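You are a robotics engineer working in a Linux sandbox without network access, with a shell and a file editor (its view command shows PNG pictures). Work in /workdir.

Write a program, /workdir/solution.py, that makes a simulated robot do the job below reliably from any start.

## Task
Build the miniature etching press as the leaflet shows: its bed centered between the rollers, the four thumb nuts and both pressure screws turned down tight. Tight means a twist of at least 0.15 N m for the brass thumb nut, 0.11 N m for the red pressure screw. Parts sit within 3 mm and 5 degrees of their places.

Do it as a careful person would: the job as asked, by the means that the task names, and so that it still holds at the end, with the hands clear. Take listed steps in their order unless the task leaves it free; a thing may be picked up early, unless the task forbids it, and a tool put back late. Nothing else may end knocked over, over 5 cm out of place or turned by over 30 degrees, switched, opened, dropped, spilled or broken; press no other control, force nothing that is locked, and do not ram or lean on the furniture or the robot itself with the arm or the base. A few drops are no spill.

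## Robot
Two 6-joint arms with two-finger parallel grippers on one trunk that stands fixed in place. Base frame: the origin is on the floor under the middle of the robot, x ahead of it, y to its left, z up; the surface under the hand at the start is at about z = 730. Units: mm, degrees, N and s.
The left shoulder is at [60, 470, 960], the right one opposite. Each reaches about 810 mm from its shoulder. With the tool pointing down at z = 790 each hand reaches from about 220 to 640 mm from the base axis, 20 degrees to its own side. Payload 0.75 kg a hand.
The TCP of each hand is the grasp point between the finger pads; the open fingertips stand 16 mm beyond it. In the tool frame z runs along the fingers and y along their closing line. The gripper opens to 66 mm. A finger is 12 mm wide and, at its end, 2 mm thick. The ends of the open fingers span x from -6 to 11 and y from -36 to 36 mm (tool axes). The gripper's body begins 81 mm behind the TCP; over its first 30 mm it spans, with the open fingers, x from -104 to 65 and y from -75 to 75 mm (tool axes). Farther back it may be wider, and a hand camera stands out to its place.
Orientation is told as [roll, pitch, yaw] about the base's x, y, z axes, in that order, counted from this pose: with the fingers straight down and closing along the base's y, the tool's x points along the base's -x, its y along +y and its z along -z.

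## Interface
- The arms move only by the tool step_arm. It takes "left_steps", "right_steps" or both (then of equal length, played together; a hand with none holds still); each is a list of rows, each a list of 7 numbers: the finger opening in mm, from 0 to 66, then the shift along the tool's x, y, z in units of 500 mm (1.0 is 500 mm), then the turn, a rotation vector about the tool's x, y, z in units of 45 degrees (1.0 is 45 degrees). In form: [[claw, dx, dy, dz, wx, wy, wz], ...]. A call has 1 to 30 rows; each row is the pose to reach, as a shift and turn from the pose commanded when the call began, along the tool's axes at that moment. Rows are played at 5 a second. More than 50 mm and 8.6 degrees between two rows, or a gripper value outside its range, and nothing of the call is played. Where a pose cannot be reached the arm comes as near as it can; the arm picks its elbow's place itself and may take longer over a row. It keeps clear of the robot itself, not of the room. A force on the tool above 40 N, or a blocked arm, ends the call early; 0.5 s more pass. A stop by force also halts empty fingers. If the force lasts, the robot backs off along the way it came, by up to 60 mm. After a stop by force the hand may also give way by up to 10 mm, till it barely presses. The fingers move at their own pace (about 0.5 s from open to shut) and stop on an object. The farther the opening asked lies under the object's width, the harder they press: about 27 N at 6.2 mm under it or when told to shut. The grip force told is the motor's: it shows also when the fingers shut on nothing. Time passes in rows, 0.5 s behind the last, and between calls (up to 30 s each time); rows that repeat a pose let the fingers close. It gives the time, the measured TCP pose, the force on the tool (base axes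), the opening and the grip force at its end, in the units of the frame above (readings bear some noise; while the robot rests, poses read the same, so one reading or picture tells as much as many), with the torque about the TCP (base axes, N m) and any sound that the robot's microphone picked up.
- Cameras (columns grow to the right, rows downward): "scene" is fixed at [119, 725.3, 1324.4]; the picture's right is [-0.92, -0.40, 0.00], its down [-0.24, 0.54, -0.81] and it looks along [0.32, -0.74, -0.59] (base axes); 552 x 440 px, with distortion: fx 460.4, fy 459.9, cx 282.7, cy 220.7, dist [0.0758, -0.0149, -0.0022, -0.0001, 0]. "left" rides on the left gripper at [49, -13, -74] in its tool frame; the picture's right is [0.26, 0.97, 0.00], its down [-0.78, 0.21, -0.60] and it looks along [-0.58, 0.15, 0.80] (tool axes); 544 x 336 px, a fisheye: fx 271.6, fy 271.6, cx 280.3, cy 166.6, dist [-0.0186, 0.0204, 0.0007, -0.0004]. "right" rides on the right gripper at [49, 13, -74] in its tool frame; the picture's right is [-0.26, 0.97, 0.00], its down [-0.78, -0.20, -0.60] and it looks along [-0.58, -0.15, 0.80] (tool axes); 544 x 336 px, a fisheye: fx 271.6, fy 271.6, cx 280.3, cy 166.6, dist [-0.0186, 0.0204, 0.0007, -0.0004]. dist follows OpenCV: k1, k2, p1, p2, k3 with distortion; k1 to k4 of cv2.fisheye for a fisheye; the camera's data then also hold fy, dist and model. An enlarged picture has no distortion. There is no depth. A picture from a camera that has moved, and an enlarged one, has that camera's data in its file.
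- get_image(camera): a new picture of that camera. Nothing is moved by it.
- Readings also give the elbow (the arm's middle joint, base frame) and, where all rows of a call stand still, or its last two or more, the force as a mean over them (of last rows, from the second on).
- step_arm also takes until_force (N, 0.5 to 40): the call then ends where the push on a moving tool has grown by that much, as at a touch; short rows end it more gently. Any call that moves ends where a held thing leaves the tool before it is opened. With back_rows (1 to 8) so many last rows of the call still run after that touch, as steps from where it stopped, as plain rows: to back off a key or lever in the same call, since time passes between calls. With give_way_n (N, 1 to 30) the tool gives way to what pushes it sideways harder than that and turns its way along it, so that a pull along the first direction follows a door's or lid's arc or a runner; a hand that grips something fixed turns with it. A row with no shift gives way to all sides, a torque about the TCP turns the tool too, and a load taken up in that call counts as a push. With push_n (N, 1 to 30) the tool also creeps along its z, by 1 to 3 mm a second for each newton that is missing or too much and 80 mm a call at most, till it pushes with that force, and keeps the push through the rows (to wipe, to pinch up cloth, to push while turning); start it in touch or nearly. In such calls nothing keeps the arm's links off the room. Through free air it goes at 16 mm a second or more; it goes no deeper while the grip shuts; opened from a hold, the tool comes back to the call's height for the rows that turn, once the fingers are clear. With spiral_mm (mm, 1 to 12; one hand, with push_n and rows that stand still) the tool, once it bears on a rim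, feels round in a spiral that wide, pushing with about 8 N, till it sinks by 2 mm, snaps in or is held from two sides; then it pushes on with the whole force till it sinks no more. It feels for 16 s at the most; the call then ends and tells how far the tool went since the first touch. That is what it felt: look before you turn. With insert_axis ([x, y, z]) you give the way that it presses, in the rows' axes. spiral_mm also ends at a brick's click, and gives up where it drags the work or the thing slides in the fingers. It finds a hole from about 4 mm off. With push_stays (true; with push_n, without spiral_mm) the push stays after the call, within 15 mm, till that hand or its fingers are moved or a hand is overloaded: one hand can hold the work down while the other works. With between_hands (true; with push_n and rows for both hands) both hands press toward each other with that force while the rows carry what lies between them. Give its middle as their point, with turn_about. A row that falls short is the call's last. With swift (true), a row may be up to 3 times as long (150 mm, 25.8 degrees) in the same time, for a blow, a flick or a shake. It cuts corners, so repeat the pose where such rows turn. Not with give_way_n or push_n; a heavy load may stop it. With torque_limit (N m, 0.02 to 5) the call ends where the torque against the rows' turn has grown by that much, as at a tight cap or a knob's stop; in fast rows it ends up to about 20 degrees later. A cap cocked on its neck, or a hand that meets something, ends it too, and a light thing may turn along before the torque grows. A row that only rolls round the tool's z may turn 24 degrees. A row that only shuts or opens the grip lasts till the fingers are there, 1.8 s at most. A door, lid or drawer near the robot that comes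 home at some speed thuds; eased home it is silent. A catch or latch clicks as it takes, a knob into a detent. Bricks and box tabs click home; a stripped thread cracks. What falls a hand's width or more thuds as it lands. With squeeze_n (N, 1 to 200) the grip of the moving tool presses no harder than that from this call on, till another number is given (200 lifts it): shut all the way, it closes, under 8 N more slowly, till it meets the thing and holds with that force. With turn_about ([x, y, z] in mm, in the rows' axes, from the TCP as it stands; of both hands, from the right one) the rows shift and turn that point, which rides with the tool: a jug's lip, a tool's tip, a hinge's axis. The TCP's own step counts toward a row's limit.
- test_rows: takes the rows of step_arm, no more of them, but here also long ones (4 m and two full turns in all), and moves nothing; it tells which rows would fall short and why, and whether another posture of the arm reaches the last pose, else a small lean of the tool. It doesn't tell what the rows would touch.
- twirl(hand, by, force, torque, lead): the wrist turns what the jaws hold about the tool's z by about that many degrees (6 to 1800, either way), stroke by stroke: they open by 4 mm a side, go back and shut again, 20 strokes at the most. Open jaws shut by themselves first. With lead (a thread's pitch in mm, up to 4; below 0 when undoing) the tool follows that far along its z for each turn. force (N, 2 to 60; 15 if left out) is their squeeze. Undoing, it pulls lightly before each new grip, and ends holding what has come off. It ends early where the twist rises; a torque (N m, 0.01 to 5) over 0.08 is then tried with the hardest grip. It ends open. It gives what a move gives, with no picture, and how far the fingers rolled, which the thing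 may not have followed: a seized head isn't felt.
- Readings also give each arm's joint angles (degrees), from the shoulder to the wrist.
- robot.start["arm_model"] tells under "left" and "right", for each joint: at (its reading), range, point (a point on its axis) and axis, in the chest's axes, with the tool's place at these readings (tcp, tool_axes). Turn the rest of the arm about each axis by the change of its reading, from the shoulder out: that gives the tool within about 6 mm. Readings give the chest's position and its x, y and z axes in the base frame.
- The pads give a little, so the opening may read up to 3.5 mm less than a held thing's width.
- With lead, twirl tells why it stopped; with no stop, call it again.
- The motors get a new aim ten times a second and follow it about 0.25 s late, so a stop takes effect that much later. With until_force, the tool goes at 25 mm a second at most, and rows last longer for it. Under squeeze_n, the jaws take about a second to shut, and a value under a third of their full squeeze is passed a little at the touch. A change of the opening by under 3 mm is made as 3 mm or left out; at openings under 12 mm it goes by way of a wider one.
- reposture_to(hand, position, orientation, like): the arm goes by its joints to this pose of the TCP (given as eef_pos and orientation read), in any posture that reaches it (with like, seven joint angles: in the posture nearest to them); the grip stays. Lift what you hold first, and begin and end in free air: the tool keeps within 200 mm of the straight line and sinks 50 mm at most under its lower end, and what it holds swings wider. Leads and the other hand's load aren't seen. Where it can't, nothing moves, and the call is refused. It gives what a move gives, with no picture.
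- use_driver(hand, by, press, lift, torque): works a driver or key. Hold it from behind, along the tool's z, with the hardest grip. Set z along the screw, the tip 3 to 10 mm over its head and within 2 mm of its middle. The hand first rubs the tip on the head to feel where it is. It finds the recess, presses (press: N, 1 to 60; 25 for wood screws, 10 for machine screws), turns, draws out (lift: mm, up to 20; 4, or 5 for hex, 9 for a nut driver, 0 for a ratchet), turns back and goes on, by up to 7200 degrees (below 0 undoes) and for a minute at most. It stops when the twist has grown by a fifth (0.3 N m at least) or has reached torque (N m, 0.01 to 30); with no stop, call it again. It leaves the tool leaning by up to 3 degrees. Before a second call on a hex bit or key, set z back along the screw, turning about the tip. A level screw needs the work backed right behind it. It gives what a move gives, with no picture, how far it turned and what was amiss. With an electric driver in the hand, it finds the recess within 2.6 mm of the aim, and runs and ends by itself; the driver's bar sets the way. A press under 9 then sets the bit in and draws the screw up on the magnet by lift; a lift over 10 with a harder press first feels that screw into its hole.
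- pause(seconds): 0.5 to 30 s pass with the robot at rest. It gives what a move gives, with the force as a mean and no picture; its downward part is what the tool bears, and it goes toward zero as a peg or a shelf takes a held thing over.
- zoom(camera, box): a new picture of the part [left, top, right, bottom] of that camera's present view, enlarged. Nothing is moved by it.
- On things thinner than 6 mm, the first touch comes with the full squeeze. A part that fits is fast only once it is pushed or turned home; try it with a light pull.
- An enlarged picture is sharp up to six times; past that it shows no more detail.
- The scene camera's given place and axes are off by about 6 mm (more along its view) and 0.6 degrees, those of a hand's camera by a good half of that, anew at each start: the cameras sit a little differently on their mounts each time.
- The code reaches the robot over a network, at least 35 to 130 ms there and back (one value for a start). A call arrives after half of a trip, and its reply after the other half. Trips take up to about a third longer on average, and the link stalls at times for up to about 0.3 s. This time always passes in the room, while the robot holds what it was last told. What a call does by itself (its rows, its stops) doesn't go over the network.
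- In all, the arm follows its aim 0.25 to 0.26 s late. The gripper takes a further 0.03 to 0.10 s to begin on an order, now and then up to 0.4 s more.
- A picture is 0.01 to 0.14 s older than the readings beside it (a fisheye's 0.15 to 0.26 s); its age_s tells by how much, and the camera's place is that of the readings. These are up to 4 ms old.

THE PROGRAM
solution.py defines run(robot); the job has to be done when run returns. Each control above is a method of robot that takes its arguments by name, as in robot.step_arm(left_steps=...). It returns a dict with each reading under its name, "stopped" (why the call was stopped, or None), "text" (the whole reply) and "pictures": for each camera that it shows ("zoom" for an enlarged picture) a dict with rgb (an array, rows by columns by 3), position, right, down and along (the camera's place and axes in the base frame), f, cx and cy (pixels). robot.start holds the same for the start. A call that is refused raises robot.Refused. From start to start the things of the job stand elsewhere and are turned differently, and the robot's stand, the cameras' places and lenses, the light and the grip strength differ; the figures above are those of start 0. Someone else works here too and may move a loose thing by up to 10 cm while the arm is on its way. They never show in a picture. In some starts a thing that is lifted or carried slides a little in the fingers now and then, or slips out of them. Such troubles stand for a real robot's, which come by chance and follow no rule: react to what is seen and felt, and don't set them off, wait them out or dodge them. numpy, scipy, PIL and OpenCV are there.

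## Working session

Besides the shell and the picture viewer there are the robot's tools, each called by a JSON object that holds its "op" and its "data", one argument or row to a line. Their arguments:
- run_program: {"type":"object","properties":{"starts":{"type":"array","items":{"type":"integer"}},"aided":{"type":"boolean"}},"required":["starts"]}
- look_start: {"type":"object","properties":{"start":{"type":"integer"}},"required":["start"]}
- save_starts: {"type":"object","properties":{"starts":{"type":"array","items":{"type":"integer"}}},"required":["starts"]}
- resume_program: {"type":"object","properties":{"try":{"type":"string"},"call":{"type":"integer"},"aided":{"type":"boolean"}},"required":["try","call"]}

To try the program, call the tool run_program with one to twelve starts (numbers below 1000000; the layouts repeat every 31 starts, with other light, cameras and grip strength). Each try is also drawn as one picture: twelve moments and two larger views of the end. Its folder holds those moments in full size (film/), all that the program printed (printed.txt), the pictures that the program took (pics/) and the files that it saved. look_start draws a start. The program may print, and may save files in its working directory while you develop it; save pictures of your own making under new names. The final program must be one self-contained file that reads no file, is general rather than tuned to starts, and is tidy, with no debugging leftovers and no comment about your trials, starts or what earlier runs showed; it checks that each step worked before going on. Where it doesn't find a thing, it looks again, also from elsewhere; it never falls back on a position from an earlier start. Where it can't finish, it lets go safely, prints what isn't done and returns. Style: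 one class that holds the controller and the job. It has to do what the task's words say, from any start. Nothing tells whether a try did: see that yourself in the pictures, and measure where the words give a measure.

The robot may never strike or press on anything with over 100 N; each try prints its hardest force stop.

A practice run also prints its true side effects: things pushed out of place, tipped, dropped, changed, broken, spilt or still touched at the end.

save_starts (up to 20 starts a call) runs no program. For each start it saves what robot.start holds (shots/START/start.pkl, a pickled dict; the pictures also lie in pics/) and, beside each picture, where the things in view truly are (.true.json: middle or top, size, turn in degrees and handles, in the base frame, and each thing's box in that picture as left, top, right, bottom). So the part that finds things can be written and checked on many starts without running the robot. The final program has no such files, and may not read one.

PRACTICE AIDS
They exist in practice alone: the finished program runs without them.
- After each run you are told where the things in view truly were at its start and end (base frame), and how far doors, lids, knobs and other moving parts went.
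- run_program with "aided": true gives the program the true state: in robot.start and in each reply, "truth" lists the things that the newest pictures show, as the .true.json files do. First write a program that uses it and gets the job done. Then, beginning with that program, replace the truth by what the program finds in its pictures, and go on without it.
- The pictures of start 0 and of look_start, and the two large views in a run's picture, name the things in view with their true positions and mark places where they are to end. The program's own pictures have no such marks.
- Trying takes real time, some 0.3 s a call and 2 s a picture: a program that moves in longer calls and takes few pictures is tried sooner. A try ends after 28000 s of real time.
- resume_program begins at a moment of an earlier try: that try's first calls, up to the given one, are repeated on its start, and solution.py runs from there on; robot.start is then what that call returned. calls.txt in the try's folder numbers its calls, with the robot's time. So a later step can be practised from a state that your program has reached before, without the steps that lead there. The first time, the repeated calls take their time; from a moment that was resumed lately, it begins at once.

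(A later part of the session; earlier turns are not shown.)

```bash
cd /workdir; cat src/e_look.py
```

```text
    # ------------------------------------------------------------ looking

    def zoom(self, arm, point, radius):
        """An enlarged picture of what lies within radius of a point given in the camera's axes."""
        u, v = project(arm.lens, point)[0]
        half = np.clip(272 * radius / norm(point), 36, 166)
        u, v = np.clip(u, half, 543 - half), np.clip(v, half, 335 - half)
        box = [int(u - half), int(v - half), int(u + half), int(v + half)]
        return make_view(self.call('zoom', camera=arm.name, box=box)['pictures']['zoom'])

    def zoom_on(self, arm, thing, doubt):
        return self.zoom(arm, apply(inv(self.camera(arm)), thing.pose[:3, 3]), 1.1 * thing.kind.shape.radius + doubt + 4)

    def calibrate_eye(self, arm):
        """Finds how the camera sits on the hand from the fingers in its picture."""
        self.set_opening(arm, 30)
        fingers, nominal = tip_shape(self.width(arm)), inv(EYES[arm.name])
        view = self.zoom(arm, nominal[:3, 3], 45)
        best = max((fit(view, fingers, pose, (), stiffness((5, 5, 5, .35, .35, .35)), (20, 16, 12, 8, 5, 3, 2, 2), nominal)
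                    for pose in search(view, fingers, [nominal @ shift(z=z) for z in (-5, 0, 5)], (), 70, blur=8)),
                   key=lambda found: found.score)
        if best.score > .7:
            arm.eye = inv(best.pose)
        self.set_opening(arm, 66)
        return best.score > .7

    def vantage(self, arm, point, distance, turn=0., lean=0.):
        """A tool pose that shows the point between the open fingers, leaning out as far as the reach asks."""
        across = np.cross(np.subtract(point, shoulder(arm.side)), UP)
        for more in range(0, 80, 3):
            pose = twist([0, 0, 0, *unit(across) * (lean + more)]) @ rot('z', turn) @ DOWN
            pose = placed(pose, point - pose[:3, :3] @ (arm.eye[:3, 3] + distance * unit([-.4, 0, 1])))
            if norm(wrist(arm.side, pose)) < REACH - 10:
                break
        return pose

    def blockers(self, arm, thing):
        """What may hide a thing from the camera, in the camera's axes."""
        back = inv(self.camera(arm))
        found = [(finger_shape(self.width(arm)), inv(arm.eye), .8)]
        for other in self.things:
            if other is arm.held and other is not thing:
                found.append((other.kind.shape, inv(arm.eye) @ arm.grip, .5))
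            elif other is not thing and not (thing.kind is REST and other.host is thing) and norm((other.pose - thing.pose)[:3, 3]) < 200:
                found.append((other.kind.shape, back @ other.pose, .3))
        return found

    def recognise(self, arm, view, thing, poses, doubt, tilt=2.):
        """The best fit of a thing near one of the poses, which may be off by doubt mm, and how well the colours agree."""
        shape, back, blockers = thing.shape, inv(self.camera(arm)), self.blockers(arm, thing)
        poses, again = [back @ pose for pose in poses], self.knows(thing) and not thing.host and poses[0] is thing.pose
        scale = view.f[0] / norm(poses[0][:3, 3])
        wide = doubt > 2 and (len(poses) > 1 or doubt * scale > 12)
        if wide:
            poses = search(view, shape, poses, blockers, int(min(doubt * scale, 200)) + 4, keep=min(len(poses), 5))
        slack = (10, 10, 2 * tilt, tilt, tilt, 15) if doubt > 2 else (doubt, doubt, doubt / 2, tilt, tilt, tilt)
        fits = [fit(view, shape, pose, blockers, stiffness(slack, inv(back) @ pose),
                    (16, 12, 8, 5, 3, 2, 2, 2) if wide else (8, 5, 3, 2, 2, 2)) for pose in poses]
        if not fits:
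            return Record(score=0., good=False)
        for found in fits:
            found.explains = explained(view, shape, found) if can_tumble(thing.kind) else 1.
        found = max(fits, key=lambda found: found.score * found.explains * min(len(found.points) / 40, 1))
        if thing.kind is REST and found.score > .35 or thing is self.frame or again:
            enough = .94 if thing.kind is BED else .8 if thing.kind in (FRAME, REST) else .65
            stiff = stiffness((10, 10, 4, 2, 2, 4), inv(back) @ found.pose)
            vars(found).update(vars(polish(view, shape, found, blockers, stiff, enough)))
        masks = colours(view, arm.table)
        found.tint, found.bare = (share_on(mask, view, found.pose, found.points)
                                  for mask in (grown(masks[thing.kind.colour], 4), ~grown(~masks['table'], 3)))
        found.good = (found.score > thing.kind.merit - .05 and found.tint >= thing.kind.tint and len(found.points) > 25
                      and found.bare < (.45 if found.score > .72 else .25))
        return found

    def absorb(self, arm, found, thing):
        """Corrects the belief about the joints by a fit of a thing whose height and tilt are known.

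        A sight of the frame that the joints can't explain means that it has been moved.
        """
        sight = unit(inv(found.pose)[:3, 3]) * norm(found.pose[:3, 3]) * .004
        noise = np.linalg.inv(found.information) + np.diag([.15] * 3 + [.1 if thing is self.frame else 1.5] * 3) ** 2
        noise[:3, :3] += np.outer(sight, sight)
        whiten, root = np.linalg.cholesky(np.linalg.inv(noise)).T, np.linalg.cholesky(self.doubt)
        joints, known = self.read_joints(arm), placed(thing.pose, [0, 0, thing.pose[2, 3]])
        seen = self.camera(arm) @ found.pose
        turn = untwist(seen @ inv(known))[5]

        def unpack(x):
            belief = self.belief + root @ x[:15]
            if thing is self.frame:
                return belief, shift(*belief[12:14], TABLE) @ rot('z', belief[14])
            return belief, shift(*(seen[:2, 3] + x[15:17])) @ rot('z', turn + x[17]) @ known

        def misfit(x):
            belief, pose = unpack(x)
            camera = forward(arm.side, joints + belief[arm.slots]) @ arm.eye
            return np.r_[whiten @ untwist(inv(camera @ found.pose) @ pose), x[:15], x[15:] / 100]

        solved = least_squares(misfit, np.zeros(18), method='lm')
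        if thing is self.frame and solved.cost > 7 and self.doubt[12, 12] < 50:
            self.loosen_frame(10, 8)
            return self.absorb(arm, found, thing)
        self.belief, thing.pose = unpack(solved.x)
        self.doubt = root @ np.linalg.inv(solved.jac.T @ solved.jac)[:15, :15] @ root.T
        self.settle()
        return 2 * solved.cost

    def settle(self):
        """Moves the frame to where it is believed to be, and with it and the roller rest what rides on them."""
        self.frame.pose = shift(*self.belief[12:14], TABLE) @ rot('z', self.belief[14])
        for thing in self.things:
            if thing.host:
                thing.pose = thing.host.pose @ thing.seat

    def loosen_frame(self, mm, degrees):
        self.doubt[12:, 12:] += np.diag([mm, mm, degrees]) ** 2

    def see_frame(self, arm, doubt=10., turns=(0,), tilt=2.):
        view = self.zoom(arm, apply(inv(self.camera(arm)) @ self.frame.pose, [0, 0, 45]), 105 + doubt)
        for doubt, turns in (doubt, turns), (doubt + 15, sorted({*turns, -10, -5, 5, 10})):
            found = self.recognise(arm, view, self.frame, [self.frame.pose @ rot('z', turn) for turn in turns], doubt, tilt)
            if found.score > .6 and len(found.points) > (35 if doubt > 3 else 15):
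                self.absorb(arm, found, self.frame)
                return True
        return False

    def see(self, arm, thing, doubt=10.):
        """Finds a thing again near where it is believed to rest."""
        if thing is self.frame:
            self.loosen_frame(.5, .3)
            return self.see_frame(arm, doubt)
        if thing.host is self.frame:
            return self.see_seated(arm, thing, 4. if self.see(arm, self.frame, doubt) else 6.)
        if thing.host:
            return self.see(arm, thing.host, doubt)
        if thing.kind is REST:
            thing.shape = rest_shape(*(other.kind.cradle for other in self.things if other.host is thing))
        view = self.zoom_on(arm, thing, doubt)
        found = self.recognise(arm, view, thing, [thing.pose], max(doubt, 3))
        seen = found.good and not (doubt > 3 and can_tumble(thing.kind) and self.lies_otherwise(arm, view, thing, found))
        if seen:
            self.absorb(arm, found, thing)
        return seen

    def lies_otherwise(self, arm, view, thing, found):
        """Whether another way of lying fits the picture clearly better, as it does when the thing has tipped over."""
        spot = apply(self.camera(arm) @ found.pose, thing.kind.middle)
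        patch = Record(spot=spot, ray=spot - self.camera(arm)[:3, 3])
        others = (self.recognise(arm, view, thing, self.guesses(thing.kind, patch, rest), 9) for rest in thing.kind.rests)
        return any(other.good and other.score * other.explains > 1.12 * found.score * found.explains
                   and difference(thing.kind, other.pose, found.pose)[1] > 25 for other in others)

    def see_seated(self, arm, thing, doubt, others=()):
        """Measures how a part lies in the frame, trying other likely places too; a view that leaves it open doesn't count."""
        view = self.zoom_on(arm, thing, doubt)
        starts = [(thing.pose, slack) for slack in {min(doubt, 2), doubt}] + [(self.frame.pose @ other, 2) for other in others]
        found = max((self.recognise(arm, view, thing, [pose], slack, slack / 2) for pose, slack in starts),
                    key=lambda found: found.good * found.score)
        seen = found.good and np.linalg.inv(found.information).diagonal()[:3].max() < (6 if thing.kind in (NUT, SCREW) else 1.7)
        if seen:
            thing.pose = self.camera(arm) @ found.pose
            thing.seat = inv(self.frame.pose) @ thing.pose
        return seen

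    def see_neighbours(self, arm, thing):
        """Finds again what stands close by a thing, so that the room between them is known from one view."""
        for other in self.things:
            if (other is not thing and other is not thing.host and not other.host
                    and gap(thing.kind.shape, thing.pose, other.kind.shape, other.pose, 30) < 25):
                self.see(arm, other, 12)

    def see_held(self, arm, doubt=4.):
        """Measures how the held part sits in the fingers; it may have slid or turned between them."""
        shape, back, arm.held.pose = arm.held.kind.shape, inv(arm.eye), self.tool(arm) @ arm.grip
        view = self.zoom(arm, apply(back, arm.grip[:3, 3]), 1.1 * shape.radius + 6)
        blockers, stiff = self.blockers(arm, arm.held), stiffness((3, .7, 3, 2, 8, 3), arm.grip)
        slid = [back @ shift(x, 0, z) @ arm.grip for x, z in ((0, 0), (-2.5, 0), (2.5, 0), (0, 2.5))]
        turned = [back @ shift(z=16) @ rot('y', a) @ shift(z=-16) @ arm.grip for a in range(-20, 21, 5)]
        starts = [(pose, (6, 4)) for pose in slid]
        starts += [(pose, (12, 8)) for pose in slid[:1] + search(view, shape, turned, blockers, int(doubt * view.f[0] / 105), keep=3)]
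        fits = [fit(view, shape, pose, blockers, stiff, (*reaches, 5, 3, 2, 2, 2, 2)) for pose, reaches in starts]
        found = max(fits, key=lambda found: found.score + .02 * (found is fits[0]))
        enough = .94 if arm.held.kind is BED else arm.held.kind.merit + .05
        found = polish(view, shape, found, blockers, stiffness((3, 2, 3, 6, 8, 6), arm.grip), enough)
        seen = found.score > min(.5, arm.held.kind.merit - .05)
        if seen:
            arm.grip = nearest_alike(arm.held.kind, arm.eye @ found.pose, arm.grip)
        return seen

    def overview(self, arm):
        """A whole picture, where each of its pixels meets the table's level, and which of them do so nearby."""
        view, camera = make_view(self.call('get_image', camera=arm.name)['pictures'][arm.name]), self.camera(arm)
        ground = ground_points(view, camera)
        cells = cells_of(ground)
        return view, ground, ((cells > 0) & (cells < MAP_SIZE)).all(2) & (np.linalg.norm(ground - camera[:3, 3], axis=2) < 620)

    def learn_table(self, arm):
        view, _, near = self.overview(arm)
        arm.table = np.median(view.tone[near & (view.tone[..., 0] > 4.5)][:, 1:], axis=0)

    def patches(self, arm):
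        """Patches of colour in a whole picture that no known thing explains, largest first."""
        (view, ground, near), camera = self.overview(arm), self.camera(arm)
        masks = colours(view, arm.table)
        self.bare[tuple(cells_of(ground[near & ~grown(~masks['table'], 1)]).T)] = True
        for thing in self.things:
            pose = inv(camera) @ thing.pose
            body = silhouette(view, thing.kind.shape, pose)
            shown = body.sum() > 40 and near[body].all() and inside(view, project(view, apply(pose, thing.kind.shape.corners))).all()
            if shown and thing is not self.frame and not thing.host and masks['table'][body].mean() > .75:
                self.forget(thing)
        size = np.abs(np.cross(np.gradient(ground, axis=0), np.gradient(ground, axis=1))[..., 2])
        found = []
        covers = [(thing.kind, grown(silhouette(view, thing.kind.shape, inv(camera) @ thing.pose), 3)) for thing in self.things]
        for colour in sorted({kind.colour for kind in KINDS}):
            mask = masks[colour] & near
            for kind, cover in covers:
                if kind is not BLOCK or colour != SCREW.colour:
                    mask &= ~cover
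            mask = cv2.morphologyEx(mask.astype(np.uint8), cv2.MORPH_OPEN, np.ones((2, 2), np.uint8)) > 0
            boss = masks['brass'] & (colour == BRIDGE.colour)
            count, labels = cv2.connectedComponents(grown(mask | boss, 3).astype(np.uint8))
            for label in np.flatnonzero(np.bincount(labels[mask], size[mask], count) > 40):
                patch = (labels == label) & mask
                around = grown(patch, 7) & ~grown(patch, 4)
                if (masks['table'] | masks['wood'])[around].mean() > .4 and patch.sum() > 12:
                    ray = camera[:3, :3] @ rays(view, np.argwhere(patch).mean(0)[::-1])[0]
                    found.append(Record(colour=colour, area=size[patch].sum(), ray=ray,
                                        spot=camera[:3, 3] + ray * (TABLE + 10 - camera[2, 3]) / ray[2]))
        return sorted(found, key=lambda patch: -patch.area)

    def guesses(self, kind, patch, rest):
        """Poses in which a thing of that kind would make this patch of colour."""
        poses = []
        for turn in range(0, 360, 10 if kind.shape.radius < 60 else 5):
            pose = shift(z=TABLE) @ rot('z', turn) @ rest
            if poses and difference(kind, pose, poses[0])[1] < 2:
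                break
            spot = apply(pose, kind.middle)
            poses.append(shift(*(patch.spot + patch.ray * (spot[2] - patch.spot[2]) / patch.ray[2] - spot)) @ pose)
        return poses

    def loads(self, kind):
        """The sets of rollers that may lie on a thing of that kind, the fullest first; one that was lost may lie elsewhere."""
        rollers = [roller for roller in self.missing() if kind is REST and roller in (WHEEL, ROLLER)]
        return [load for count in (2, 1, 0) for load in combinations(rollers, count)
                if all(roller in load or roller.name in self.last_places for roller in rollers)]

    def face_wheel(self, arm, view, rest, found):
        """A fit of the rollers' rest that is turned so that the handwheel falls on red."""
        red = grown(colours(view, arm.table)[WHEEL.colour], 4)
        for turn in HALF_TURN:
            other = self.recognise(arm, view, rest, [self.camera(arm) @ found.pose @ turn], 2)
            if other.score and share_on(red, view, other.pose, other.points[other.points[:, 1] < -60]) > .6:
                return other
        return Record(score=0.)

    def identify(self, arm, patch, kinds):
        """Looks closely at a patch of colour and adds the thing that makes it, if it is of one of the kinds."""
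        trials = [(kind, load, np.allclose(rest[2], kind.rests[0][2]) and load == self.loads(kind)[0], self.guesses(kind, patch, rest))
                  for kind in kinds if kind.colour == patch.colour and kind.area[0] < patch.area < kind.area[1]
                  for rest in kind.rests for load in self.loads(kind)]
        if not trials:
            return
        radius = max(kind.shape.radius * (1.7 if kind is WHEEL else 1.1) for kind, *_ in trials)
        view = self.zoom(arm, apply(inv(self.camera(arm)), patch.spot), radius + 15)
        masks, results = colours(view, arm.table), []
        for kind, load, usual, poses in trials:
            thing = a_thing(kind, poses[0])
            if load:
                thing.shape = rest_shape(*(roller.cradle for roller in load))
            found = self.recognise(arm, view, thing, poses, 6 + .3 * kind.shape.radius)
            if found.score and WHEEL in load:
                found = self.face_wheel(arm, view, thing, found)
            if found.score:
                body, seen = silhouette(view, thing.shape, found.pose), self.camera(arm) @ found.pose
                thing.pose = min(poses, key=lambda pose: norm(untwist(inv(pose) @ seen)[3:]) + abs(pose[2, 3] - seen[2, 3]))
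                found.inside = (masks[patch.colour] & body).sum() / ((masks[patch.colour] & grown(body, 20)).sum() + 1)
                likely = usual or can_tumble(kind) and kind.name in self.last_places
                clear = found.good and (usual or len(found.points) > 70)
                results.append((clear * found.score * found.inside * (1 if likely else .85), found, thing, load))
        if results:
            merit, found, thing, load = max(results, key=lambda result: result[0] * result[1].explains)
            lost = thing.kind.name in self.last_places
            if merit > thing.kind.merit * (.85 if lost else 1) and found.whole > .7 and len(found.points) > 40 and self.admit(arm, found, thing):
                self.things += [a_thing(roller, shift(roller.cradle, 0, CRADLE), thing) for roller in load]

    def admit(self, arm, found, thing):
        """Adds a new thing, unless a larger one stands in that place; smaller ones there were seen wrongly."""
        pose = placed(self.camera(arm) @ found.pose, [*(self.camera(arm) @ found.pose)[:2, 3], thing.pose[2, 3]])
        rivals = [other for other in self.things if other.host is not self.frame and {other.kind.name, thing.kind.name} != {SCREW.name, BLOCK.name}
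                  and (found.score < .75 or other.kind.colour == thing.kind.colour)
                  and norm((other.pose - pose)[:3, 3]) < 200 and gap(thing.shape, pose, other.kind.shape, other.pose, 1) < -2]
        if any(other.kind.shape.radius >= thing.kind.shape.radius for other in rivals):
            return False
        for other in rivals:
            self.forget(other)
        self.absorb(arm, found, thing)
        self.things.append(thing)
        return True

    def forget(self, thing):
        gone = [other for other in self.things if other is thing or other.host is thing]
        self.last_places.update({other.kind.name: other.pose[:2, 3] for other in gone})
        self.things = [other for other in self.things if all(other is not one for one in gone)]

    def knows(self, thing):
        return any(other is thing for other in self.things)

    def missing(self):
        return [kind for kind in KINDS if sum(thing.kind is kind for thing in self.things) < kind.count]

    def table_outline(self):
        """The corners of as much of the table's top as has been seen."""
        bare = cv2.morphologyEx(self.bare.astype(np.uint8), cv2.MORPH_CLOSE, np.ones((3, 3), np.uint8))
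        cells = np.argwhere(cv2.morphologyEx(bare, cv2.MORPH_OPEN, np.ones((7, 7), np.uint8)))
        return cv2.convexHull((MAP_CORNER + CELL * (cells + .5)).astype(np.float32))

    def scan(self, arm):
        """Looks for the things that are missing in what the camera now shows."""
        patches, outline = self.patches(arm), self.table_outline()
        for patch in patches:
            if (patch.ray[2] < -.68 and cv2.pointPolygonTest(outline, patch.spot[:2].tolist(), True) > 4
                    and not any(norm(bridge.pose[:3, 3] - patch.spot) < 20 for bridge in self.loose(BRIDGE))):
                self.identify(arm, patch, [kind for kind in self.missing() if kind not in (WHEEL, ROLLER) or self.loose(REST)])

    def loose(self, kind):
        return [thing for thing in self.things if thing.kind is kind and thing.host is not self.frame]

    def look_for(self, kind):
        """Looks round the place where a thing was last lost, then everywhere."""
        self.empty_hands()
        place = self.last_places.setdefault(kind.name, self.middle)
        for rest in self.loose(REST) if kind in (WHEEL, ROLLER) else ():
            self.forget(rest)
        arm = self.left if place[1] > 0 else self.right
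        for distance, turn in (260, 0), (340, -70), (340, 60):
            if kind in self.missing():
                self.travel(arm, self.vantage(arm, [*place, TABLE], distance, turn * arm.side, -15))
                self.scan(arm)
        if kind in self.missing():
            self.survey()

    def find_frame(self, arm):
        """Looks for the frame in a whole picture."""
        known, self.things = self.things, []
        patches, self.things = self.patches(arm), known
        for patch in patches:
            if patch.colour == FRAME.colour and patch.area > FRAME.area[0] / 2:
                before, self.belief[12:] = self.belief[12:].copy(), [*self.guesses(FRAME, patch, FRAME.rests[0])[0][:2, 3], 0]
                self.loosen_frame(60, 30)
                self.settle()
                if self.see_frame(arm, 50, range(-60, 61, 8), 8):
                    return True
                self.belief[12:] = before
                self.settle()
        return False

    def view_frame(self, arm):
        """Looks at the frame from well above, wherever it has got to."""
        self.travel(arm, self.vantage(arm, apply(self.frame.pose, [0, 0, 40]), 310, -25 * arm.side))
        self.loosen_frame(10, 5)
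        if not (self.see_frame(arm, 30, (-8, 0, 8), 4) or self.find_frame(arm)):
            raise RuntimeError("the frame can't be found")

    def calibrate(self):
        """Finds the frame, and from it how far the readings of both arms are off."""
        self.things = []
        for arm in self.arms:
            self.reposture(arm, shift(330, 400 * arm.side, TABLE + 270) @ rot('y', 15) @ DOWN)
        for arm in self.arms:
            self.calibrate_eye(arm)
            for x, y in (270, 70), (270, -20), (340, 150), (400, 40):
                self.travel(arm, shift(x, y * arm.side, TABLE + 260) @ rot('y', 10) @ DOWN)
                self.learn_table(arm)
                if self.see_frame(arm, 70, range(-12, 13, 6), 8) if self.things else self.find_frame(arm):
                    self.things, self.middle = [self.frame], self.frame.pose[:2, 3]
                    break
            else:
                raise RuntimeError("the frame can't be found")
            for turn, lean in (-70, 0), (35, 25), (-25, 0):
                self.travel(arm, self.vantage(arm, apply(self.frame.pose, [0, 0, 40]), 290, turn * arm.side, lean))
                self.see_frame(arm, 30, (-4, 0, 4), 4)

    def survey(self):
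        """Looks over the table till every thing is found."""
        x0, y0 = self.middle
        for turn, distance in (0, 370), (-60, 300), (50, 300):
            for arm in self.arms:
                for x, y in (-170, 30), (-130, 260), (90, 300), (90, 130):
                    if self.missing() or not turn:
                        self.travel(arm, self.vantage(arm, [x0 + x, y0 + y * arm.side, TABLE], distance, turn * arm.side, -15))
                        self.scan(arm)
            if not self.missing():
                return
```

```bash
cd /workdir; cat dev/offmc.py; cat dev/ed.py; cat dev/nt.sh; ls runs | tail -15
```

```text
# Monte Carlo of the planner: layouts x joint errors x frame turns x moved / tumbled parts.  usage: offmc.py mode seed0 seed1
import sys; sys.argv,args=sys.argv[:1],sys.argv[1:]
from offplan import *
import glob,os
LAY=sorted(int(os.path.basename(p)) for p in glob.glob('/workdir/shots/*'))
class MC(Off):
    def put_aside(s,arm):
        t=arm.held; g=s.place_aside(arm); arm.held=None
        tilt=angle(g[:3,2],UP)
        if t.kind is BRIDGE and (abs(tilt-42)<3 or abs(tilt-130)<3):
            r=t.kind.rests[0 if tilt<60 else 1]
            g=min((shift(*g[:2,3],TABLE)@rot('z',a)@r@k for a in range(0,360,5) for k in HALF_TURN),key=lambda p:norm(untwist(inv(p)@g)[3:]))
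        elif t.kind is SCREW and abs(tilt-100)<3: g=shift(*g[:2,3],TABLE)@rot('z',heading(g[:2,2])+90)@SCREW.rests[1]
        elif not any(angle(g[2,:3],(r@k)[2,:3])<1 for r,k in product(t.kind.rests,t.kind.alike)): raise RuntimeError('no steady place')
        t.pose=g; s.out.append('A(%d,%d,%d t%d)'%(*g[:3,3],tilt))
    def move_frame(s,way):
        super().move_frame(way)
        s.belief[12:]+=s.rng.normal(size=3)*([2,3,1.5] if way[0] else [5,2,2])+([0,0,1.5] if way[0] else [3,0,1]); s.settle()
    def inspect(s,t): pass
    def lay(s,seat):
        if s.mode!='plain' and s.rng.random()<.25: s.disturb(seat.kind)
        super().lay(seat)
        if seat.kind in (NUT,SCREW):
            t=[t for t in s.things if t.kind is seat.kind and t.host is s.frame and norm((t.seat-seat.pose)[:2,3])<3][0]
            p=s.plan_in_place(t,t.kind.grasps[:1]); t.seat=seat.pose; s.settle()
            if p.arm is s.left: s.out.append('Lturn')
        else:
            for t in s.things:
                if t.kind is seat.kind and t.host is s.frame and norm((t.seat-seat.pose)[:2,3])<3: t.seat=nearest_alike(t.kind,seat.pose,t.seat)
            s.settle()
    def disturb(s,kind):
        if kind in (WHEEL,ROLLER) and s.mode=='move': return
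        t=s.loose(kind)[s.rng.integers(len(s.loose(kind)))]
        for _ in range(200):
            i=s.rng.integers(len(kind.rests)) if s.mode=='drop' else 0
            if kind is SCREW: i=max(i,1)
            p=shift(*t.pose[:2,3]+unit(s.rng.normal(size=2))*s.rng.uniform(10,100),TABLE)@rot('z',s.rng.uniform(0,360))@kind.rests[i]
            c=cells_of(apply(p,kind.shape.corners))
            if (c>=0).all() and (c<MAP_SIZE).all() and s.bare[c[:,0],c[:,1]].all() and all(gap(kind.shape,p,o.kind.shape,o.pose,20)>(3 if s.mode=='drop' else 10) for o in s.things if o is not t):
                t.pose=p; t.host=None; s.out.append('<%s r%d (%d,%d)>'%(kind.name,i,*p[:2,3])); return
def trial(mode,seed):
    k=LAY[seed%len(LAY)]; s=world(k); s.__class__=MC; s.mode=mode; s.rng=np.random.default_rng(seed)
    B=np.load('/workdir/dev/beliefs.npy'); s.belief[:12]=1.15*np.array([B[s.rng.integers(len(B)),j%6] for j in range(12)])
    def go(f,*a):
        for n in range(3):
            try: return f(*a)
            except RuntimeError as e: err=e; s.out.append('(%s)'%e)
        raise err
    try:
        go(s.place_frame)
        for seat in LAID+SCREWED: go(s.lay,seat)
    except RuntimeError as e: s.out.append('!!!! %s'%e)
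    return k,s
if __name__=='__main__':
    for seed in range(int(args[1]),int(args[2])):
        t=time.time(); k,s=trial(args[0],seed)
        print(seed,'L%d'%k,'%.0fs'%(time.time()-t),s.belief[12:],' '.join(s.out),flush=True)
def edit(p,*pairs):
    p='/workdir/'+p; s=open(p).read()
    for a,b in pairs:
        if isinstance(a,tuple):
            i=s.index(a[0]); j=s.index(a[1],i) if a[1] else len(s); s=s[:i]+b+s[j:]
        else:
            assert a in s,(p,a); s=s.replace(a,b)
    open(p,'w').write(s)
#!/bin/sh
# notes of run $1 between calls $2 and $3 (brief unless $4)
awk -v a=$2 -v b=$3 '{n=($1+0>0)?$1+0:n} n>=a&&n<=b' runs/$1/notes.txt | if [ -z "$4" ]; then grep -v "absorb\|roll -"; else cat; fi | sed 's/np.float64//g; s/  */ /g' | cut -c1-${W:-190}
051_start128
051_start132
051_start145
052_start155
052_start158
052_start164
052_start174
052_start22
052_start45
052_start49
052_start51
052_start52
052_start53
052_start54
052_start84
```

```bash
cd /workdir; cat dev/offplan.py; sed -n 150,309p src/b_shape.py
```

```text
import sys,json,pickle,time
sys.path.insert(0,'/workdir/dev')
from lib import *
np.set_printoptions(precision=0,suppress=True,linewidth=200)
NAMES={'handwheel roller':WHEEL,'miniature press bed':BED,'plain steel roller':ROLLER,'brass lower bearing':LOWER,'black upper bearing':UPPER,'press bridge':BRIDGE,'brass thumb nut':NUT,'red pressure screw':SCREW,'screw block':BLOCK}
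FR={0:(515,30),5:(465,80),3:(515,-120),4:(415,30),8:(465,80),11:(515,-20),13:(415,-20),14:(415,80),16:(515,-20)}
class R: Refused=ValueError
class Off(PressBuilder):
    def take(s,plan):
        a=plan.arm; t=plan.thing
        s.out.append('%s:%s(%d,%d)c%.1f t%d'%(a.name[0],t.kind.name.split()[0][:5],*t.pose[:2,3],plan.cost,angle(-(t.pose@plan.tool)[:3,2],UP)))
        a.held,a.span,a.grip=t,plan.width-1,plan.grip; t.host=None
    def put_aside(s,arm):
        t=arm.held
        _,g=s.easiest_goal(arm,t,arm.grip,arm.span,s.resting_places(t))
        if g is None: raise RuntimeError('no place')
        t.pose=g; arm.held=None; s.out.append('ASIDE(%d,%d,%d)'%tuple(g[:3,3]))
    def move_frame(s,way):
        arm,o,h,way=s.handle_for(way)
        b=s.in_the_way(s.frame.pose,way,9)
        if b: raise RuntimeError('way blocked by '+b[0].kind.name)
        s.belief[12:14]+=way; s.settle(); s.out.append('FRAME %s->%s'%(arm.name[0],s.belief[12:14]))
    def lay(s,seat):
        arm=s.fetch(seat); t=arm.held; arm.held=None
        tool=arm.goal@inv(arm.grip)
        s.out.append('r%d t%d'%(norm(wrist(arm.side,shift(z=seat.entry)@tool)),angle(-tool[:3,2],UP)))
        t.host=s.frame; t.seat=inv(s.frame.pose)@arm.goal; t.done=True; s.settle()
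    def look_for(s,k): pass
def world(k):
    r=R(); r.start=pickle.load(open(f'/workdir/shots/{k}/start.pkl','rb'))
    s=Off(r); seen={}; s.out=[]
    for c in('scene','left','right'):
        for t in json.load(open(f'/workdir/shots/{k}/pics/000_{c}.true.json'))['things']:
            seen[(t['name'],tuple(t['centre']))]=t
    T=list(seen.values())
    f=FR.get(k) or [t['centre'][:2] for t in T if 'frame' in t['name']][0]
    s.frame=a_thing(FRAME,None); s.things=[s.frame]; s.belief[12:14]=f; s.settle(); s.middle=np.array(f)
    add=lambda kind,p: s.things.append(a_thing(kind,p))
    for t in T:
        kind=NAMES.get(t['name'])
        if kind is None or kind is BLOCK: continue
        rest=lying(25) if kind in(WHEEL,ROLLER) else kind.rests[1 if kind is SCREW and t['tilt']>50 else 0]
        p=shift(*t['centre'][:2],TABLE)@rot('z',t['yaw']+90)@rest
        if kind is WHEEL: p=p@shift(y=10)
        add(kind,p)
    w,ro=s.loose(WHEEL)[0],s.loose(ROLLER)[0]
    add(REST,placed(w.pose,[*(w.pose+ro.pose)[:2,3]/2,TABLE]))
    sc=[t for t in s.loose(SCREW) if t.pose[2,2]>.9]
    if len(sc)==2: add(BLOCK,shift(*(sc[0].pose+sc[1].pose)[:2,3]/2,TABLE)@rot('z',heading((sc[0].pose-sc[1].pose)[:2,3])))
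    else: add(BLOCK,placed(sc[0].pose,[*sc[0].pose[:2,3],TABLE])@shift(y=-26)@rot('z',90))
    X,Y=np.mgrid[:MAP_SIZE[0],:MAP_SIZE[1]]*CELL+MAP_CORNER[:,None,None]
    s.bare=(X>f[0]-240)&(X<f[0]+230)&(abs(Y-f[1])<520)
    return s
if __name__=='__main__':
    for k in map(int,sys.argv[1:]) if sys.argv[1:] else range(20):
        s=world(k); t=time.time()
        try:
            s.place_frame()
            for seat in LAID+SCREWED: s.lay(seat)
        except RuntimeError as e: s.out.append('!!!! %s'%e)
        print(k,s.middle,'%.0fs'%(time.time()-t),' '.join(s.out),flush=True)
def tip_shape(opening):
    """The tapering ends of both fingers, in the tool's axes."""
    pieces = []
    for side in (-1, 1):
        a, b = (finger_outline(up, -1.5 - .344 * up, 8.4 + .2 * up, side, opening) for up in (0, 42))
        window = [(finger_point(2.35, 18, side, opening, 0), finger_point(x, 42, side, opening, 0)) for x in (7.25, -6.05)]
        pieces.append(piece(a + b, [*zip(a, b), *window, (a[0], a[1]), (a[1], a[2])]))
    return join(*pieces)


@lru_cache(None)
def finger_shape(opening):
    levels = (42, -16, 17), (49, -18, 19), (56, -20, 26.5), (66, -23, 28.5), (80, -24, 17), (97, -22, 20)
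    return join(tip_shape(opening), *(loft(finger_outline(*low, side, opening), finger_outline(*high, side, opening))
                                      for side in (-1, 1) for low, high in zip(levels, levels[1:])))


@lru_cache(None)
def hand_shape(opening):
    """Fingers, their rail, the wrist, the camera and the housing opposite it."""
    return join(finger_shape(opening), block(-22, 22, -75, 75, -108, -81), block(-28, 28, -32, 32, -200, -108),
                block(40, 65, -23, 23, -94, -68), block(-104, -28, -28, 28, -155, -105))


@lru_cache(None)
def rest_shape(*cradles):
    """The rollers' rest, with a roller in each of the cradles that are given by their x."""
    return join(block(-62, 62, -58, 58, 0, 6), *(block(-55, 55, y - 3, y + 3, 6, 20) for y in (-43, 43)),
                *(block(x - 3.9, x + 3.9, y - 3, y + 3, 20, 26.6) for x in (-43.6, -24.4, 24.4, 43.6) for y in (-43, 43)),
                *(roller_shape(x < 0, x, CRADLE) for x in cradles))


def screw_block_shape():
    return join(block(-50, 50, -18, 18, 0, 22), *(ring((x, 0, 22), 3.6) for x in (-26, 26)))


def grasps(point, width, turn=0, tilts=(0,), cost=0., lead=3.4, deep=0., skews=(0,), roll=0):
    """Tool poses in a thing's axes with the fingertips at a point, closing along its y axis turned by `turn`.

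    Fingers that come askew turn the thing square as they shut.
    """
    tools = [shift(*point) @ rot('z', turn) @ rot('x', roll) @ rot('y', tilt) @ DOWN @ rot('z', flip) @ shift(-lead, 0, deep - 16)
             for tilt in tilts for flip in (0, 180)]
    return [Record(tool=rot('z', skew) @ tool, grip=inv(tool), width=width, cost=cost + abs(skew) / 3) for tool in tools for skew in skews]


def lying(height, axis='x', degrees=0.):
    return shift(z=height) @ rot(axis, degrees)


ALL_ROUND, HALF_TURN = range(0, 360, 10), [np.eye(4), rot('z', 180)]
SPINS, ROLLS = [rot('z', a) for a in range(0, 360, 15)], [rot('y', a) for a in ALL_ROUND]
LEANS, FROM_ABOVE, FROM_BELOW = (0, -10, 10, -20, 20), range(-50, 51, 10), range(130, 231, 10)

# The sorts of things. area: of its patch of colour in mm^2; middle: of that patch; alike: turns that leave it the same;
# rests: the ways it can lie, the usual one first; grasps: for putting it in place, the first also for turning it down;
# handles: only for moving it about;
# pinch: how far under its width the fingers shut to spin it; tight: the twist that it needs in N m.
FRAME = Record(name='frame', shape=frame_shape(), colour='blue', tint=.6, merit=.6, count=1, area=(9000, 60000), middle=(0, 0, 30),
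               alike=HALF_TURN, rests=[lying(0)], grasps=[], handles=[])
LOWER = Record(name='lower bearing', shape=bearing_shape(8.9, 6.6, 5.4, 7.6, 13.8, 1), colour='brass', tint=.5, merit=.6, count=2,
               area=(150, 1500), middle=(0, 0, 0), alike=HALF_TURN,
               rests=[lying(9), lying(9.5, 'x', 90), lying(14, 'y', 90), lying(9, 'x', 180)],
               grasps=grasps((0, 0, -5.5), 19, 0, (0, -10, 10)),
               handles=grasps((0, 0, -5), 19, 0, ALL_ROUND, skews=LEANS) + grasps((0, 7, 0), 27.8, 90, ALL_ROUND, 1, skews=LEANS))
UPPER = Record(name='upper bearing', shape=bearing_shape(10.9, 9.4, 5.55, 8.65, 16, -1), colour='grey', tint=.3, merit=.6, count=2,
               area=(200, 1700), middle=(0, 0, 0), alike=HALF_TURN,
               rests=[lying(11), lying(9.5, 'x', 90), lying(14, 'y', 90), lying(11, 'x', 180)],
               grasps=grasps((0, 0, 5), 19, 0, (0, -10, 10)),
               handles=grasps((0, 0, 5), 19, 0, ALL_ROUND, skews=LEANS) + grasps((0, 7, 0), 27.8, 90, ALL_ROUND, 1, skews=LEANS))
BRIDGE = Record(name='bridge', shape=bridge_shape(), colour='blue', tint=.6, merit=.6, count=2, area=(350, 2800), middle=(0, 0, 0),
                alike=HALF_TURN, rests=[lying(5), lying(8, 'x', 90), lying(8, 'x', 180)],
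                grasps=grasps((0, 0, -1.5), 16, 0, (0, -10, 10)),
                handles=grasps((0, 0, 0), 16, 0, ALL_ROUND, skews=LEANS) + grasps((20, 0, 0), 16, 0, ALL_ROUND, .5)
                + [grasp for x in (-17, 17) for grasp in grasps((x, -1.5, 0), 10, 0, FROM_ABOVE, roll=90)])
NUT = Record(name='thumb nut', shape=nut_shape(), colour='brass', tint=.6, merit=.45, count=4, area=(40, 800), middle=(0, 0, 0), alike=SPINS,
             rests=[lying(7), lying(8.8, 'x', 50), lying(9.7, 'x', 90), lying(7, 'x', 180)],
             grasps=grasps((0, 0, -1), 19.6, lead=1)[:1] + grasps((0, 0, 2), 19.6, 0, (10, 20, 30), 2, 2, 3),
             handles=grasps((0, 0, 2), 19.4, 0, ALL_ROUND, deep=3) + grasps((0, 0, .5), 19.4, 0, FROM_BELOW, 1, deep=2),
             pinch=5.5, tight=.15)
SCREW = Record(name='pressure screw', shape=screw_shape(), colour='red', tint=.5, merit=.45, count=2, area=(150, 1200), middle=(0, 0, 17),
               alike=SPINS, rests=[lying(28), lying(7.5, 'x', 73), lying(22, 'x', 180)],
               grasps=grasps((0, 0, 13), 25.6, lead=1)[:1] + grasps((0, 0, 16.5), 25.6, 0, (10, 20, 30), 2, 2, 4), pinch=4.3, tight=.11,
               handles=grasps((0, 0, 16.5), 25.4, 0, ALL_ROUND, deep=4.5) + grasps((0, 0, 18.5), 25.4, 0, ALL_ROUND, 3, deep=4)
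               + grasps((0, -7, 17), 10, cost=10, roll=90) + grasps((0, 0, 6), 12, 0, FROM_BELOW, 5))
WHEEL = Record(name='handwheel roller', shape=roller_shape(True), colour='red', tint=0., merit=.55, count=1, area=(300, 2200),
               middle=(0, -68, 0), alike=ROLLS, rests=[lying(15.6, 'x', -4.9)],
               grasps=grasps((0, -4, -4), 26, 90, LEANS), handles=grasps((0, -4, -4), 26, 90, FROM_ABOVE, skews=LEANS), cradle=-34)
ROLLER = Record(name='plain roller', shape=roller_shape(False), colour='grey', tint=0., merit=.6, count=1, area=(500, 3500),
                middle=(0, 0, 0), alike=ROLLS + [rot('z', 180) @ roll for roll in ROLLS], rests=[lying(13)],
                grasps=grasps((0, 0, -4), 26, 90, LEANS), handles=grasps((0, 0, -4), 26, 90, FROM_ABOVE, skews=LEANS), cradle=34)
BED = Record(name='bed', shape=join(block(-95, 95, -29, 29, -4, 4)), colour='orange', tint=.6, merit=.55, count=1, area=(5000, 16000),
             middle=(0, 0, 0), alike=HALF_TURN, rests=[lying(4)],
             grasps=grasps((53, 0, -1), 58, 0, (10, 20)) + grasps((85, 0, -1), 58, 0, (0, -10, 10, 20), 3),
             handles=[grasp for x in (0, 30, 55, 85) for grasp in grasps((x, 0, -1), 58, 0, FROM_ABOVE, x * x / 2000)])
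REST = Record(name='roller rest', shape=rest_shape(), colour='wood', tint=.4, merit=.5, count=1, area=(2500, 20000), middle=(0, 0, 0),
              alike=HALF_TURN, rests=HALF_TURN, grasps=[], handles=[])
BLOCK = Record(name='screw block', shape=screw_block_shape(), colour='wood', tint=.5, merit=.55, count=1, area=(900, 7000),
               middle=(0, 0, 15), alike=HALF_TURN, rests=[lying(0)], grasps=[], handles=[])
KINDS = FRAME, BED, BRIDGE, LOWER, UPPER, NUT, SCREW, WHEEL, ROLLER, BLOCK, REST


def seats(kind, places, height, entry, drop=0., slack=(2.4, 2.4, 2.4)):
    """Places in the frame's axes. A part first meets the frame at the height `entry`, is lowered till `drop` above its
    place, and counts as seated when seen within `slack` of it."""
    return [Record(kind=kind, pose=shift(x, y, height), entry=entry - height, drop=drop, slack=slack) for x, y in places]


MIDDLE, SIDES, STUDS = [(0, 0)], [(0, -42), (0, 42)], [(30, 42), (-30, 42), (30, -42), (-30, -42)]
LAID = (seats(LOWER, SIDES, 26.9, 91.2) + seats(WHEEL, MIDDLE, 29.6, 49) + seats(BED, MIDDLE, 47.2, 51.3, slack=(1.8, 2.4, 2.4))
        + seats(ROLLER, MIDDLE, 64.2, 66, 1, (3, 1.5, 7)) + seats(UPPER, SIDES, 67.6, 93.2, 12) + seats(BRIDGE, SIDES, 87.2, 109))
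BED_SEAT, ROLLER_SEAT, FIRST_UPPER = LAID[3:6]
ROLLER_TOP = TABLE + 77.2
SCREWED = seats(NUT, STUDS, 99.1, 111, 7, (3, 3, 4)) + seats(SCREW, SIDES, 101, 117.2, 6.5, (3, 3, 5.3))
HOLES = seats(SCREW, [(-26, 0), (26, 0)], 28, 44, 1)
TOPPLING = {BRIDGE.name: [lying(9.1, 'x', 42), lying(10.4, 'x', 128)], SCREW.name: [lying(16.5, 'x', 100)]}
PRESSES = grasps((0, 0, 10.9), 0, 0, (0, -10, 10)) + grasps((0, 0, 10.9), 0, 90, (0, -10, 10))
PLATFORM = join(block(-100, 185, -700, 700, 600, 843))


def a_thing(kind, pose, host=None):
    """A thing on the table, or one that rides on a host and has its pose given in the host's axes."""
    return Record(kind=kind, shape=kind.shape, pose=host.pose @ pose if host else pose, host=host, seat=pose if host else None, done=False)


def is_movable(thing):
    return bool(thing.kind.handles) and not thing.host


def can_tumble(kind):
    return len(kind.rests) > 2


def home_side(kind):
    """The side whose arm usually handles that kind."""
    return 1 if kind in (LOWER, UPPER, BRIDGE, BED) else -1


def nearest_alike(kind, pose, other):
    """Of the poses that put a thing just where `pose` does, the one turned most like `other`."""
    if kind.alike is SPINS:
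        return aligned(placed(other, pose[:3, 3]), UP, pose[:3, 2])
    if kind in (WHEEL, ROLLER):
        way = pose[:3, 1] * (np.sign(pose[:3, 1] @ other[:3, 1]) if kind is ROLLER else 1)
        return aligned(placed(other, pose[:3, 3]), [0, 1, 0], way)
    return max((pose @ turn for turn in kind.alike), key=lambda p: np.trace(p[:3, :3].T @ other[:3, :3]))


def difference(kind, pose, other):
    """How far apart two poses of a thing are, in mm and degrees."""
    way = untwist(inv(nearest_alike(kind, pose, other)) @ other)
    return norm(way[:3]), norm(way[3:])


def is_home(pose, seat):
    """Whether a part with this pose in the frame's axes is in its place; the plain roller has to be so at both ends."""
    off = np.abs((pose - seat.pose)[:3, 3])
    if seat.kind is ROLLER:
        off[0] += 42 * abs(pose[0, 1])
    return np.linalg.norm(off / seat.slack, 4) < 1 and difference(seat.kind, pose, seat.pose)[1] < 3.5
```

```bash
cd /workdir; for d in runs/052_* runs/046_* runs/045_*; do echo -n "$d: "; grep -a -o "frame.*" $d/notes.txt | grep -a "absorb\|belief" | tail -1 | cut -c1-160; done 2>/dev/null | head -50; grep -a -n "move_frame\|bring" runs/052_start84/notes.txt | head; ls runs/052_start84 | head -20
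```

```text
runs/052_start155: runs/052_start158: runs/052_start164: runs/052_start174: runs/052_start22: runs/052_start45: runs/052_start49: runs/052_start51: runs/052_start52: runs/052_start53: runs/052_start54: runs/052_start84: runs/046_start100: runs/046_start102: runs/046_start103: runs/046_start104: runs/046_start107: runs/046_start108: runs/046_start109: runs/046_start111: runs/046_start93: runs/046_start94: runs/046_start96: runs/046_start98: runs/045_start110: runs/045_start112: runs/045_start62: runs/045_start64: runs/045_start65: runs/045_start66: runs/045_start68: runs/045_start69: runs/045_start70: runs/045_start74: runs/045_start75: runs/045_start78: calls.txt
film
film.png
log.pkl
notes.txt
pics
printed.txt
solution.py
state_1046.pkl
state_1049.pkl
state_1052.pkl
state_218.pkl
state_259.pkl
state_331.pkl
state_367.pkl
state_37.pkl
state_400.pkl
state_434.pkl
state_488.pkl
state_495.pkl
```

```bash
cd /workdir; cat dev/harness.py | head -120; cat dev/state.py
```

```text
# ================================================================ DEV
import pickle, time
np.set_printoptions(precision=2, suppress=True, linewidth=220)
_polish = polish
def polish(view, *a):
    global LAST
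    LAST = view, _polish(view, *a); return LAST[1]
class Dev(PressBuilder):
    def __init__(s, robot, path=None):
        if path: s.robot = robot; s.reading = robot.start; s.restore('/workdir/runs/%s.pkl' % path)
        else: super().__init__(robot); s.log = []; s.n = 0
        s.rec('start', {}, robot.start)
    def rec(s, name, kw, r):
        d = {k: v for k, v in r.items() if k != 'pictures'}
        d['pics'] = {c: {**{k: v for k, v in p.items() if k != 'rgb'}, 'png': cv2.imencode('.png', np.ascontiguousarray(p['rgb'][:, :, ::-1]))[1]} for c, p in (r.get('pictures') or {}).items()}
        s.log.append((s.n, name, kw, d, dict(belief=s.belief.copy(), arms={a.name: dict(eye=a.eye, command=a.command, droop=a.droop.copy(), grip=a.grip) for a in s.arms})))
    def call(s, control, **kw):
        t = time.time(); r = super().call(control, **kw); s.n += 1; s.rec(control, kw, r); s.log[-1][3]['real'] = time.time() - t
        if r.get('truth') is not None:
            tr = r['truth']; s.truth = {'all': sum(tr.values(), []) if isinstance(tr, dict) else tr}
        if r.get('stopped') and 'torque_limit' not in kw: print(s.n, 'STOP', control, r['stopped']); s.note(s.n, 'STOP', r['stopped'])
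        for l in r['text'].split('\n'):
            if re.search('sound|heard|thud|crack|click', l): s.note(s.n, 'SOUND', l)
        return r
    def save(s): pickle.dump(s.log, open('log.pkl', 'wb'))
    def show(s, a, tag=''):
        L = s.reading; h = a.name
        print(s.n, tag, 't', L['t'], 'tool', s.tool(a)[:3, 3], 'dq', s.read_joints(a) - inverse(a.side, a.command), 'F', L[h + '_ft_force'], 'w', L[h + '_gripper_width'], L[h + '_gripper_force'])
    def draw(s, view, items, text=''):
        im = (255 * (view.rgb / 255.) ** .75).astype(np.uint8)
        for k, (shape, pose, bl) in enumerate(items):
            p, _, _ = visible(view, shape, pose, bl, 4)
            if len(p):
                for u in project(view, apply(pose, p)): cv2.circle(im, (int(u[0] * 16), int(u[1] * 16)), 12, [(255, 0, 0), (255, 255, 0), (255, 0, 255)][k % 3], -1, cv2.LINE_AA, 4)
        cv2.putText(im, text, (4, 20), 0, .65, (0, 0, 0), 4); cv2.putText(im, text, (4, 20), 0, .65, (255, 255, 0), 1)
        cv2.imwrite('v%04d.jpg' % s.n, im[:, :, ::-1])
    def identify(s, arm, patch, kinds):
        s.tried = []; n = len(s.things); super().identify(arm, patch, kinds); res = [r for r in s.tried if hasattr(r[0], 'inside')]; s.tried = None
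        if res:
            found, thing, view = max(res, key=lambda r: (any(r[1] is t for t in s.things), r[0].good * r[0].score * r[0].inside))
            t = '%s%s s%.2f n%d b%.2f i%.2f t%.2f w%.2f' % ('+' if s.knows(thing) else '-', thing.kind.name[:9], found.score, len(found.points), found.bare, found.inside, found.tint, found.whole)
            s.note(s.n, 'id', t, thing.pose[:3, 3]); s.draw(view, [(thing.shape, found.pose, s.blockers(arm, thing))], t)
    def absorb(s, arm, found, thing):
        old = s.camera(arm) @ found.pose
        c = super().absorb(arm, found, thing)
        s.note(s.n, 'absorb' if c < 14 else 'JUMP', arm.name, thing.kind.name, 'score %.2f chi %.1f' % (found.score, c), 'inn', untwist(inv(thing.pose) @ old), s.belief[arm.slots], s.belief[12:] if thing is s.frame else '')
        s.log[-1][4].setdefault('fits', []).append((arm.name, thing.kind.name, found.pose, found.information, found.score, s.read_joints(arm)))
        return c
    def note(s, *a):
        with open('notes.txt', 'a') as f: print(*a, file=f)
    def see_held(s, arm, *a):
        old = arm.grip; r = super().see_held(arm, *a); view, found = LAST
        t = 'held %s s%.2f n%d' % (arm.held.kind.name[:9], found.score, len(found.points))
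        s.note(s.n, t, 'change', untwist(inv(old) @ arm.eye @ found.pose), 'pos', (arm.eye @ found.pose)[:3, 3], 'w', s.width(arm))
        s.draw(view, [(arm.held.kind.shape, found.pose, s.blockers(arm, arm.held))], t); return r
    def recognise(s, arm, view, thing, poses, doubt, tilt=2.):
        f = super().recognise(arm, view, thing, poses, doubt, tilt)
        if getattr(s, 'quiet', 0): return f
        if getattr(s, 'tried', None) is not None: s.tried.append((f, thing, view))
        if f.score and (thing.host or any(thing is t for t in s.things)):
            t = '%s s%.2f n%d t%.2f b%.2f' % (thing.kind.name, f.score, len(f.points), f.tint, f.bare)
            if (f.good or s.knows(thing)) and (getattr(s, 'drawn', (0, 0))[0] != s.n or f.score > s.drawn[1]): s.drawn = s.n, f.score; s.draw(view, [(thing.shape, f.pose, s.blockers(arm, thing))], t)
            if thing.host is not s.frame: s.note(s.n, 'see' if f.good else 'NOT SEEN', t, untwist(inv(poses[0]) @ s.camera(arm) @ f.pose))
        return f
    def lies_otherwise(s, *a):
        s.quiet = True; r = super().lies_otherwise(*a); s.quiet = False
        if r: s.note(s.n, 'LIES OTHERWISE', a[2].kind.name)
        return r
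    def hop(s, arm, pose, *a, **k):
        super().hop(arm, pose, *a, **k)
        s.note(s.n, 'hop err', (s.tool(arm) - pose)[:3, 3], untwist(inv(pose) @ s.tool(arm))[3:], 'droop', arm.droop)
    def sink(s, arm, depth, *a):
        p = s.tool(arm); r = super().sink(arm, depth, *a)
        s.note(s.n, 'sink %.1f short %.1f' % (depth, r), 'moved', (s.tool(arm) - p)[:3, 3], 'F', s.reading[arm.name + '_ft_force']); return r
    def take(s, plan):
        s.note(s.n, '-- take', plan.arm.name, plan.thing.kind.name, plan.thing.pose[:3, 3], 'cost %.1f' % plan.cost, 'tilt %.0f' % angle(-(plan.thing.pose @ plan.tool)[:3, 2], UP), 't', s.reading['t']); super().take(plan)
    def put_aside(s, arm):
        s.note(s.n, '-- aside', arm.held.kind.name); super().put_aside(arm); s.note(s.n, 'put at', arm.goal[:3, 3])
    def move_frame(s, way):
        s.note(s.n, '-- move frame', way); super().move_frame(way); s.note(s.n, 'frame at', s.belief[12:])
    def insert(s, arm, host, seat):
        s.note(s.n, '-- insert', arm.name, seat.kind.name, seat.pose[:3, 3], 't', s.reading['t']); super().insert(arm, host, seat); s.note(s.n, 'inserted', s.miss(arm, host, seat))
    def failed(s, error):
        import traceback
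        s.note(s.n, '!!!! FAILED', repr(error), 't', s.reading['t'], [f.name for f in traceback.extract_tb(error.__traceback__)][1:]); print(s.n, 'once more:', error); return error
    def persist(s, step, *a, **k):
        def watched(*b):
            try: return step(*b)
            except (RuntimeError, ValueError, s.robot.Refused) as e: s.failed(e); raise
        r = super().persist(watched, *a, **k); s.mark(step.__name__ + ' ' + (a[0].kind.name if a and hasattr(a[0], 'kind') else '')); return r
    def roll(s, arm, deg, *a, **k):
        r = super().roll(arm, deg, *a, **k); R = s.reading; h = arm.name
        s.note(s.n, 'roll %.0f op %.0f' % (deg, arm.opening), a, k.get('torque_limit', ''), 't %.0f' % R['t'], 'tip', apply(inv(s.frame.pose) @ s.tool(arm), [0, 0, 16]), 'left %.0f' % s.roll_left(arm), 'F', R[h + '_ft_force'], 'Mz', R[h + '_moment'][2], 'w', R[h + '_gripper_width'], R[h + '_gripper_force'], R['stopped'] or '')
        return r
    def rise(s, arm, h, *a):
        p = s.tool(arm); super().rise(arm, h, *a); out = unit([*wrist(arm.side, p)[:2], 0]); d = (s.tool(arm) - p)[:3, 3]
        s.note(s.n, 'rise %.0f' % h, np.array([d @ out, d @ np.cross(UP, out), d[2]]))
    def see_seated(s, arm, thing, doubt, *a):
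        r = super().see_seated(arm, thing, doubt, *a)
        if thing.host is s.frame: s.note(s.n, 'see_seated', r, 's%.2f' % (s.drawn[1] if getattr(s, 'drawn', (0,))[0] == s.n else 0), thing.kind.name, thing.seat[:3, 3], 'tilt %.1f' % angle(thing.seat[:3, 2], UP))
        return r
    def verdict(s, arm, thing, seat, turns):
        r = super().verdict(arm, thing, seat, turns)
        s.note(s.n, 'seated', r, seat.kind.name, (thing.seat - seat.pose)[:3, 3], '%.1f' % difference(seat.kind, thing.seat, seat.pose)[1], 'TRUE', s.truth_of(thing)); return r
    def truth_of(s, thing):
        T = getattr(s, 'truth', {}); fr = [t for t in T.get('all', []) if 'frame' in t['name']]
        if not fr: return ''
        F = shift(*fr[0]['centre'][:2], TABLE) @ rot('z', fr[0]['yaw'] + 90); word = thing.kind.name.split()[0] if thing.kind.name.split()[0] not in ('thumb', 'pressure') else thing.kind.name.split()[1]
        c = [apply(inv(F), t['centre']) for t in T['all'] if word in t['name'] and 'block' not in t['name']]
        return min(c, key=lambda p: norm(p - thing.seat[:3, 3])).round(1) if c else ''
    def slide(s, thing, seat):
        s.note(s.n, '-- slide', thing.kind.name, (thing.seat - seat.pose)[:3, 3]); return super().slide(thing, seat)
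    def press_home(s, thing):
        s.note(s.n, '-- press', thing.kind.name, thing.seat[:3, 3]); return super().press_home(thing)
    def let_go(s, arm):
        k = arm.held.kind.name; p = s.tool(arm); n = s.n; super().let_go(arm); h = arm.name + '_eef_pos'; P = [np.array(e[3][h]) for e in s.log[-5:] if h in e[3]]
        s.note(s.n, 'let go', k, *np.diff(P, axis=0))
    def tighten(s, arm, kind, opening):
import sys,glob; sys.path.insert(0,'/workdir/dev')
exec(open('/workdir/dev/lib.py').read()); exec(open('/workdir/dev/harness.py').read())
def state(run,n):
    s=Dev.__new__(Dev); s.restore(glob.glob(f'/workdir/runs/{run}*')[0]+f'/state_{n}.pkl'); return s
```

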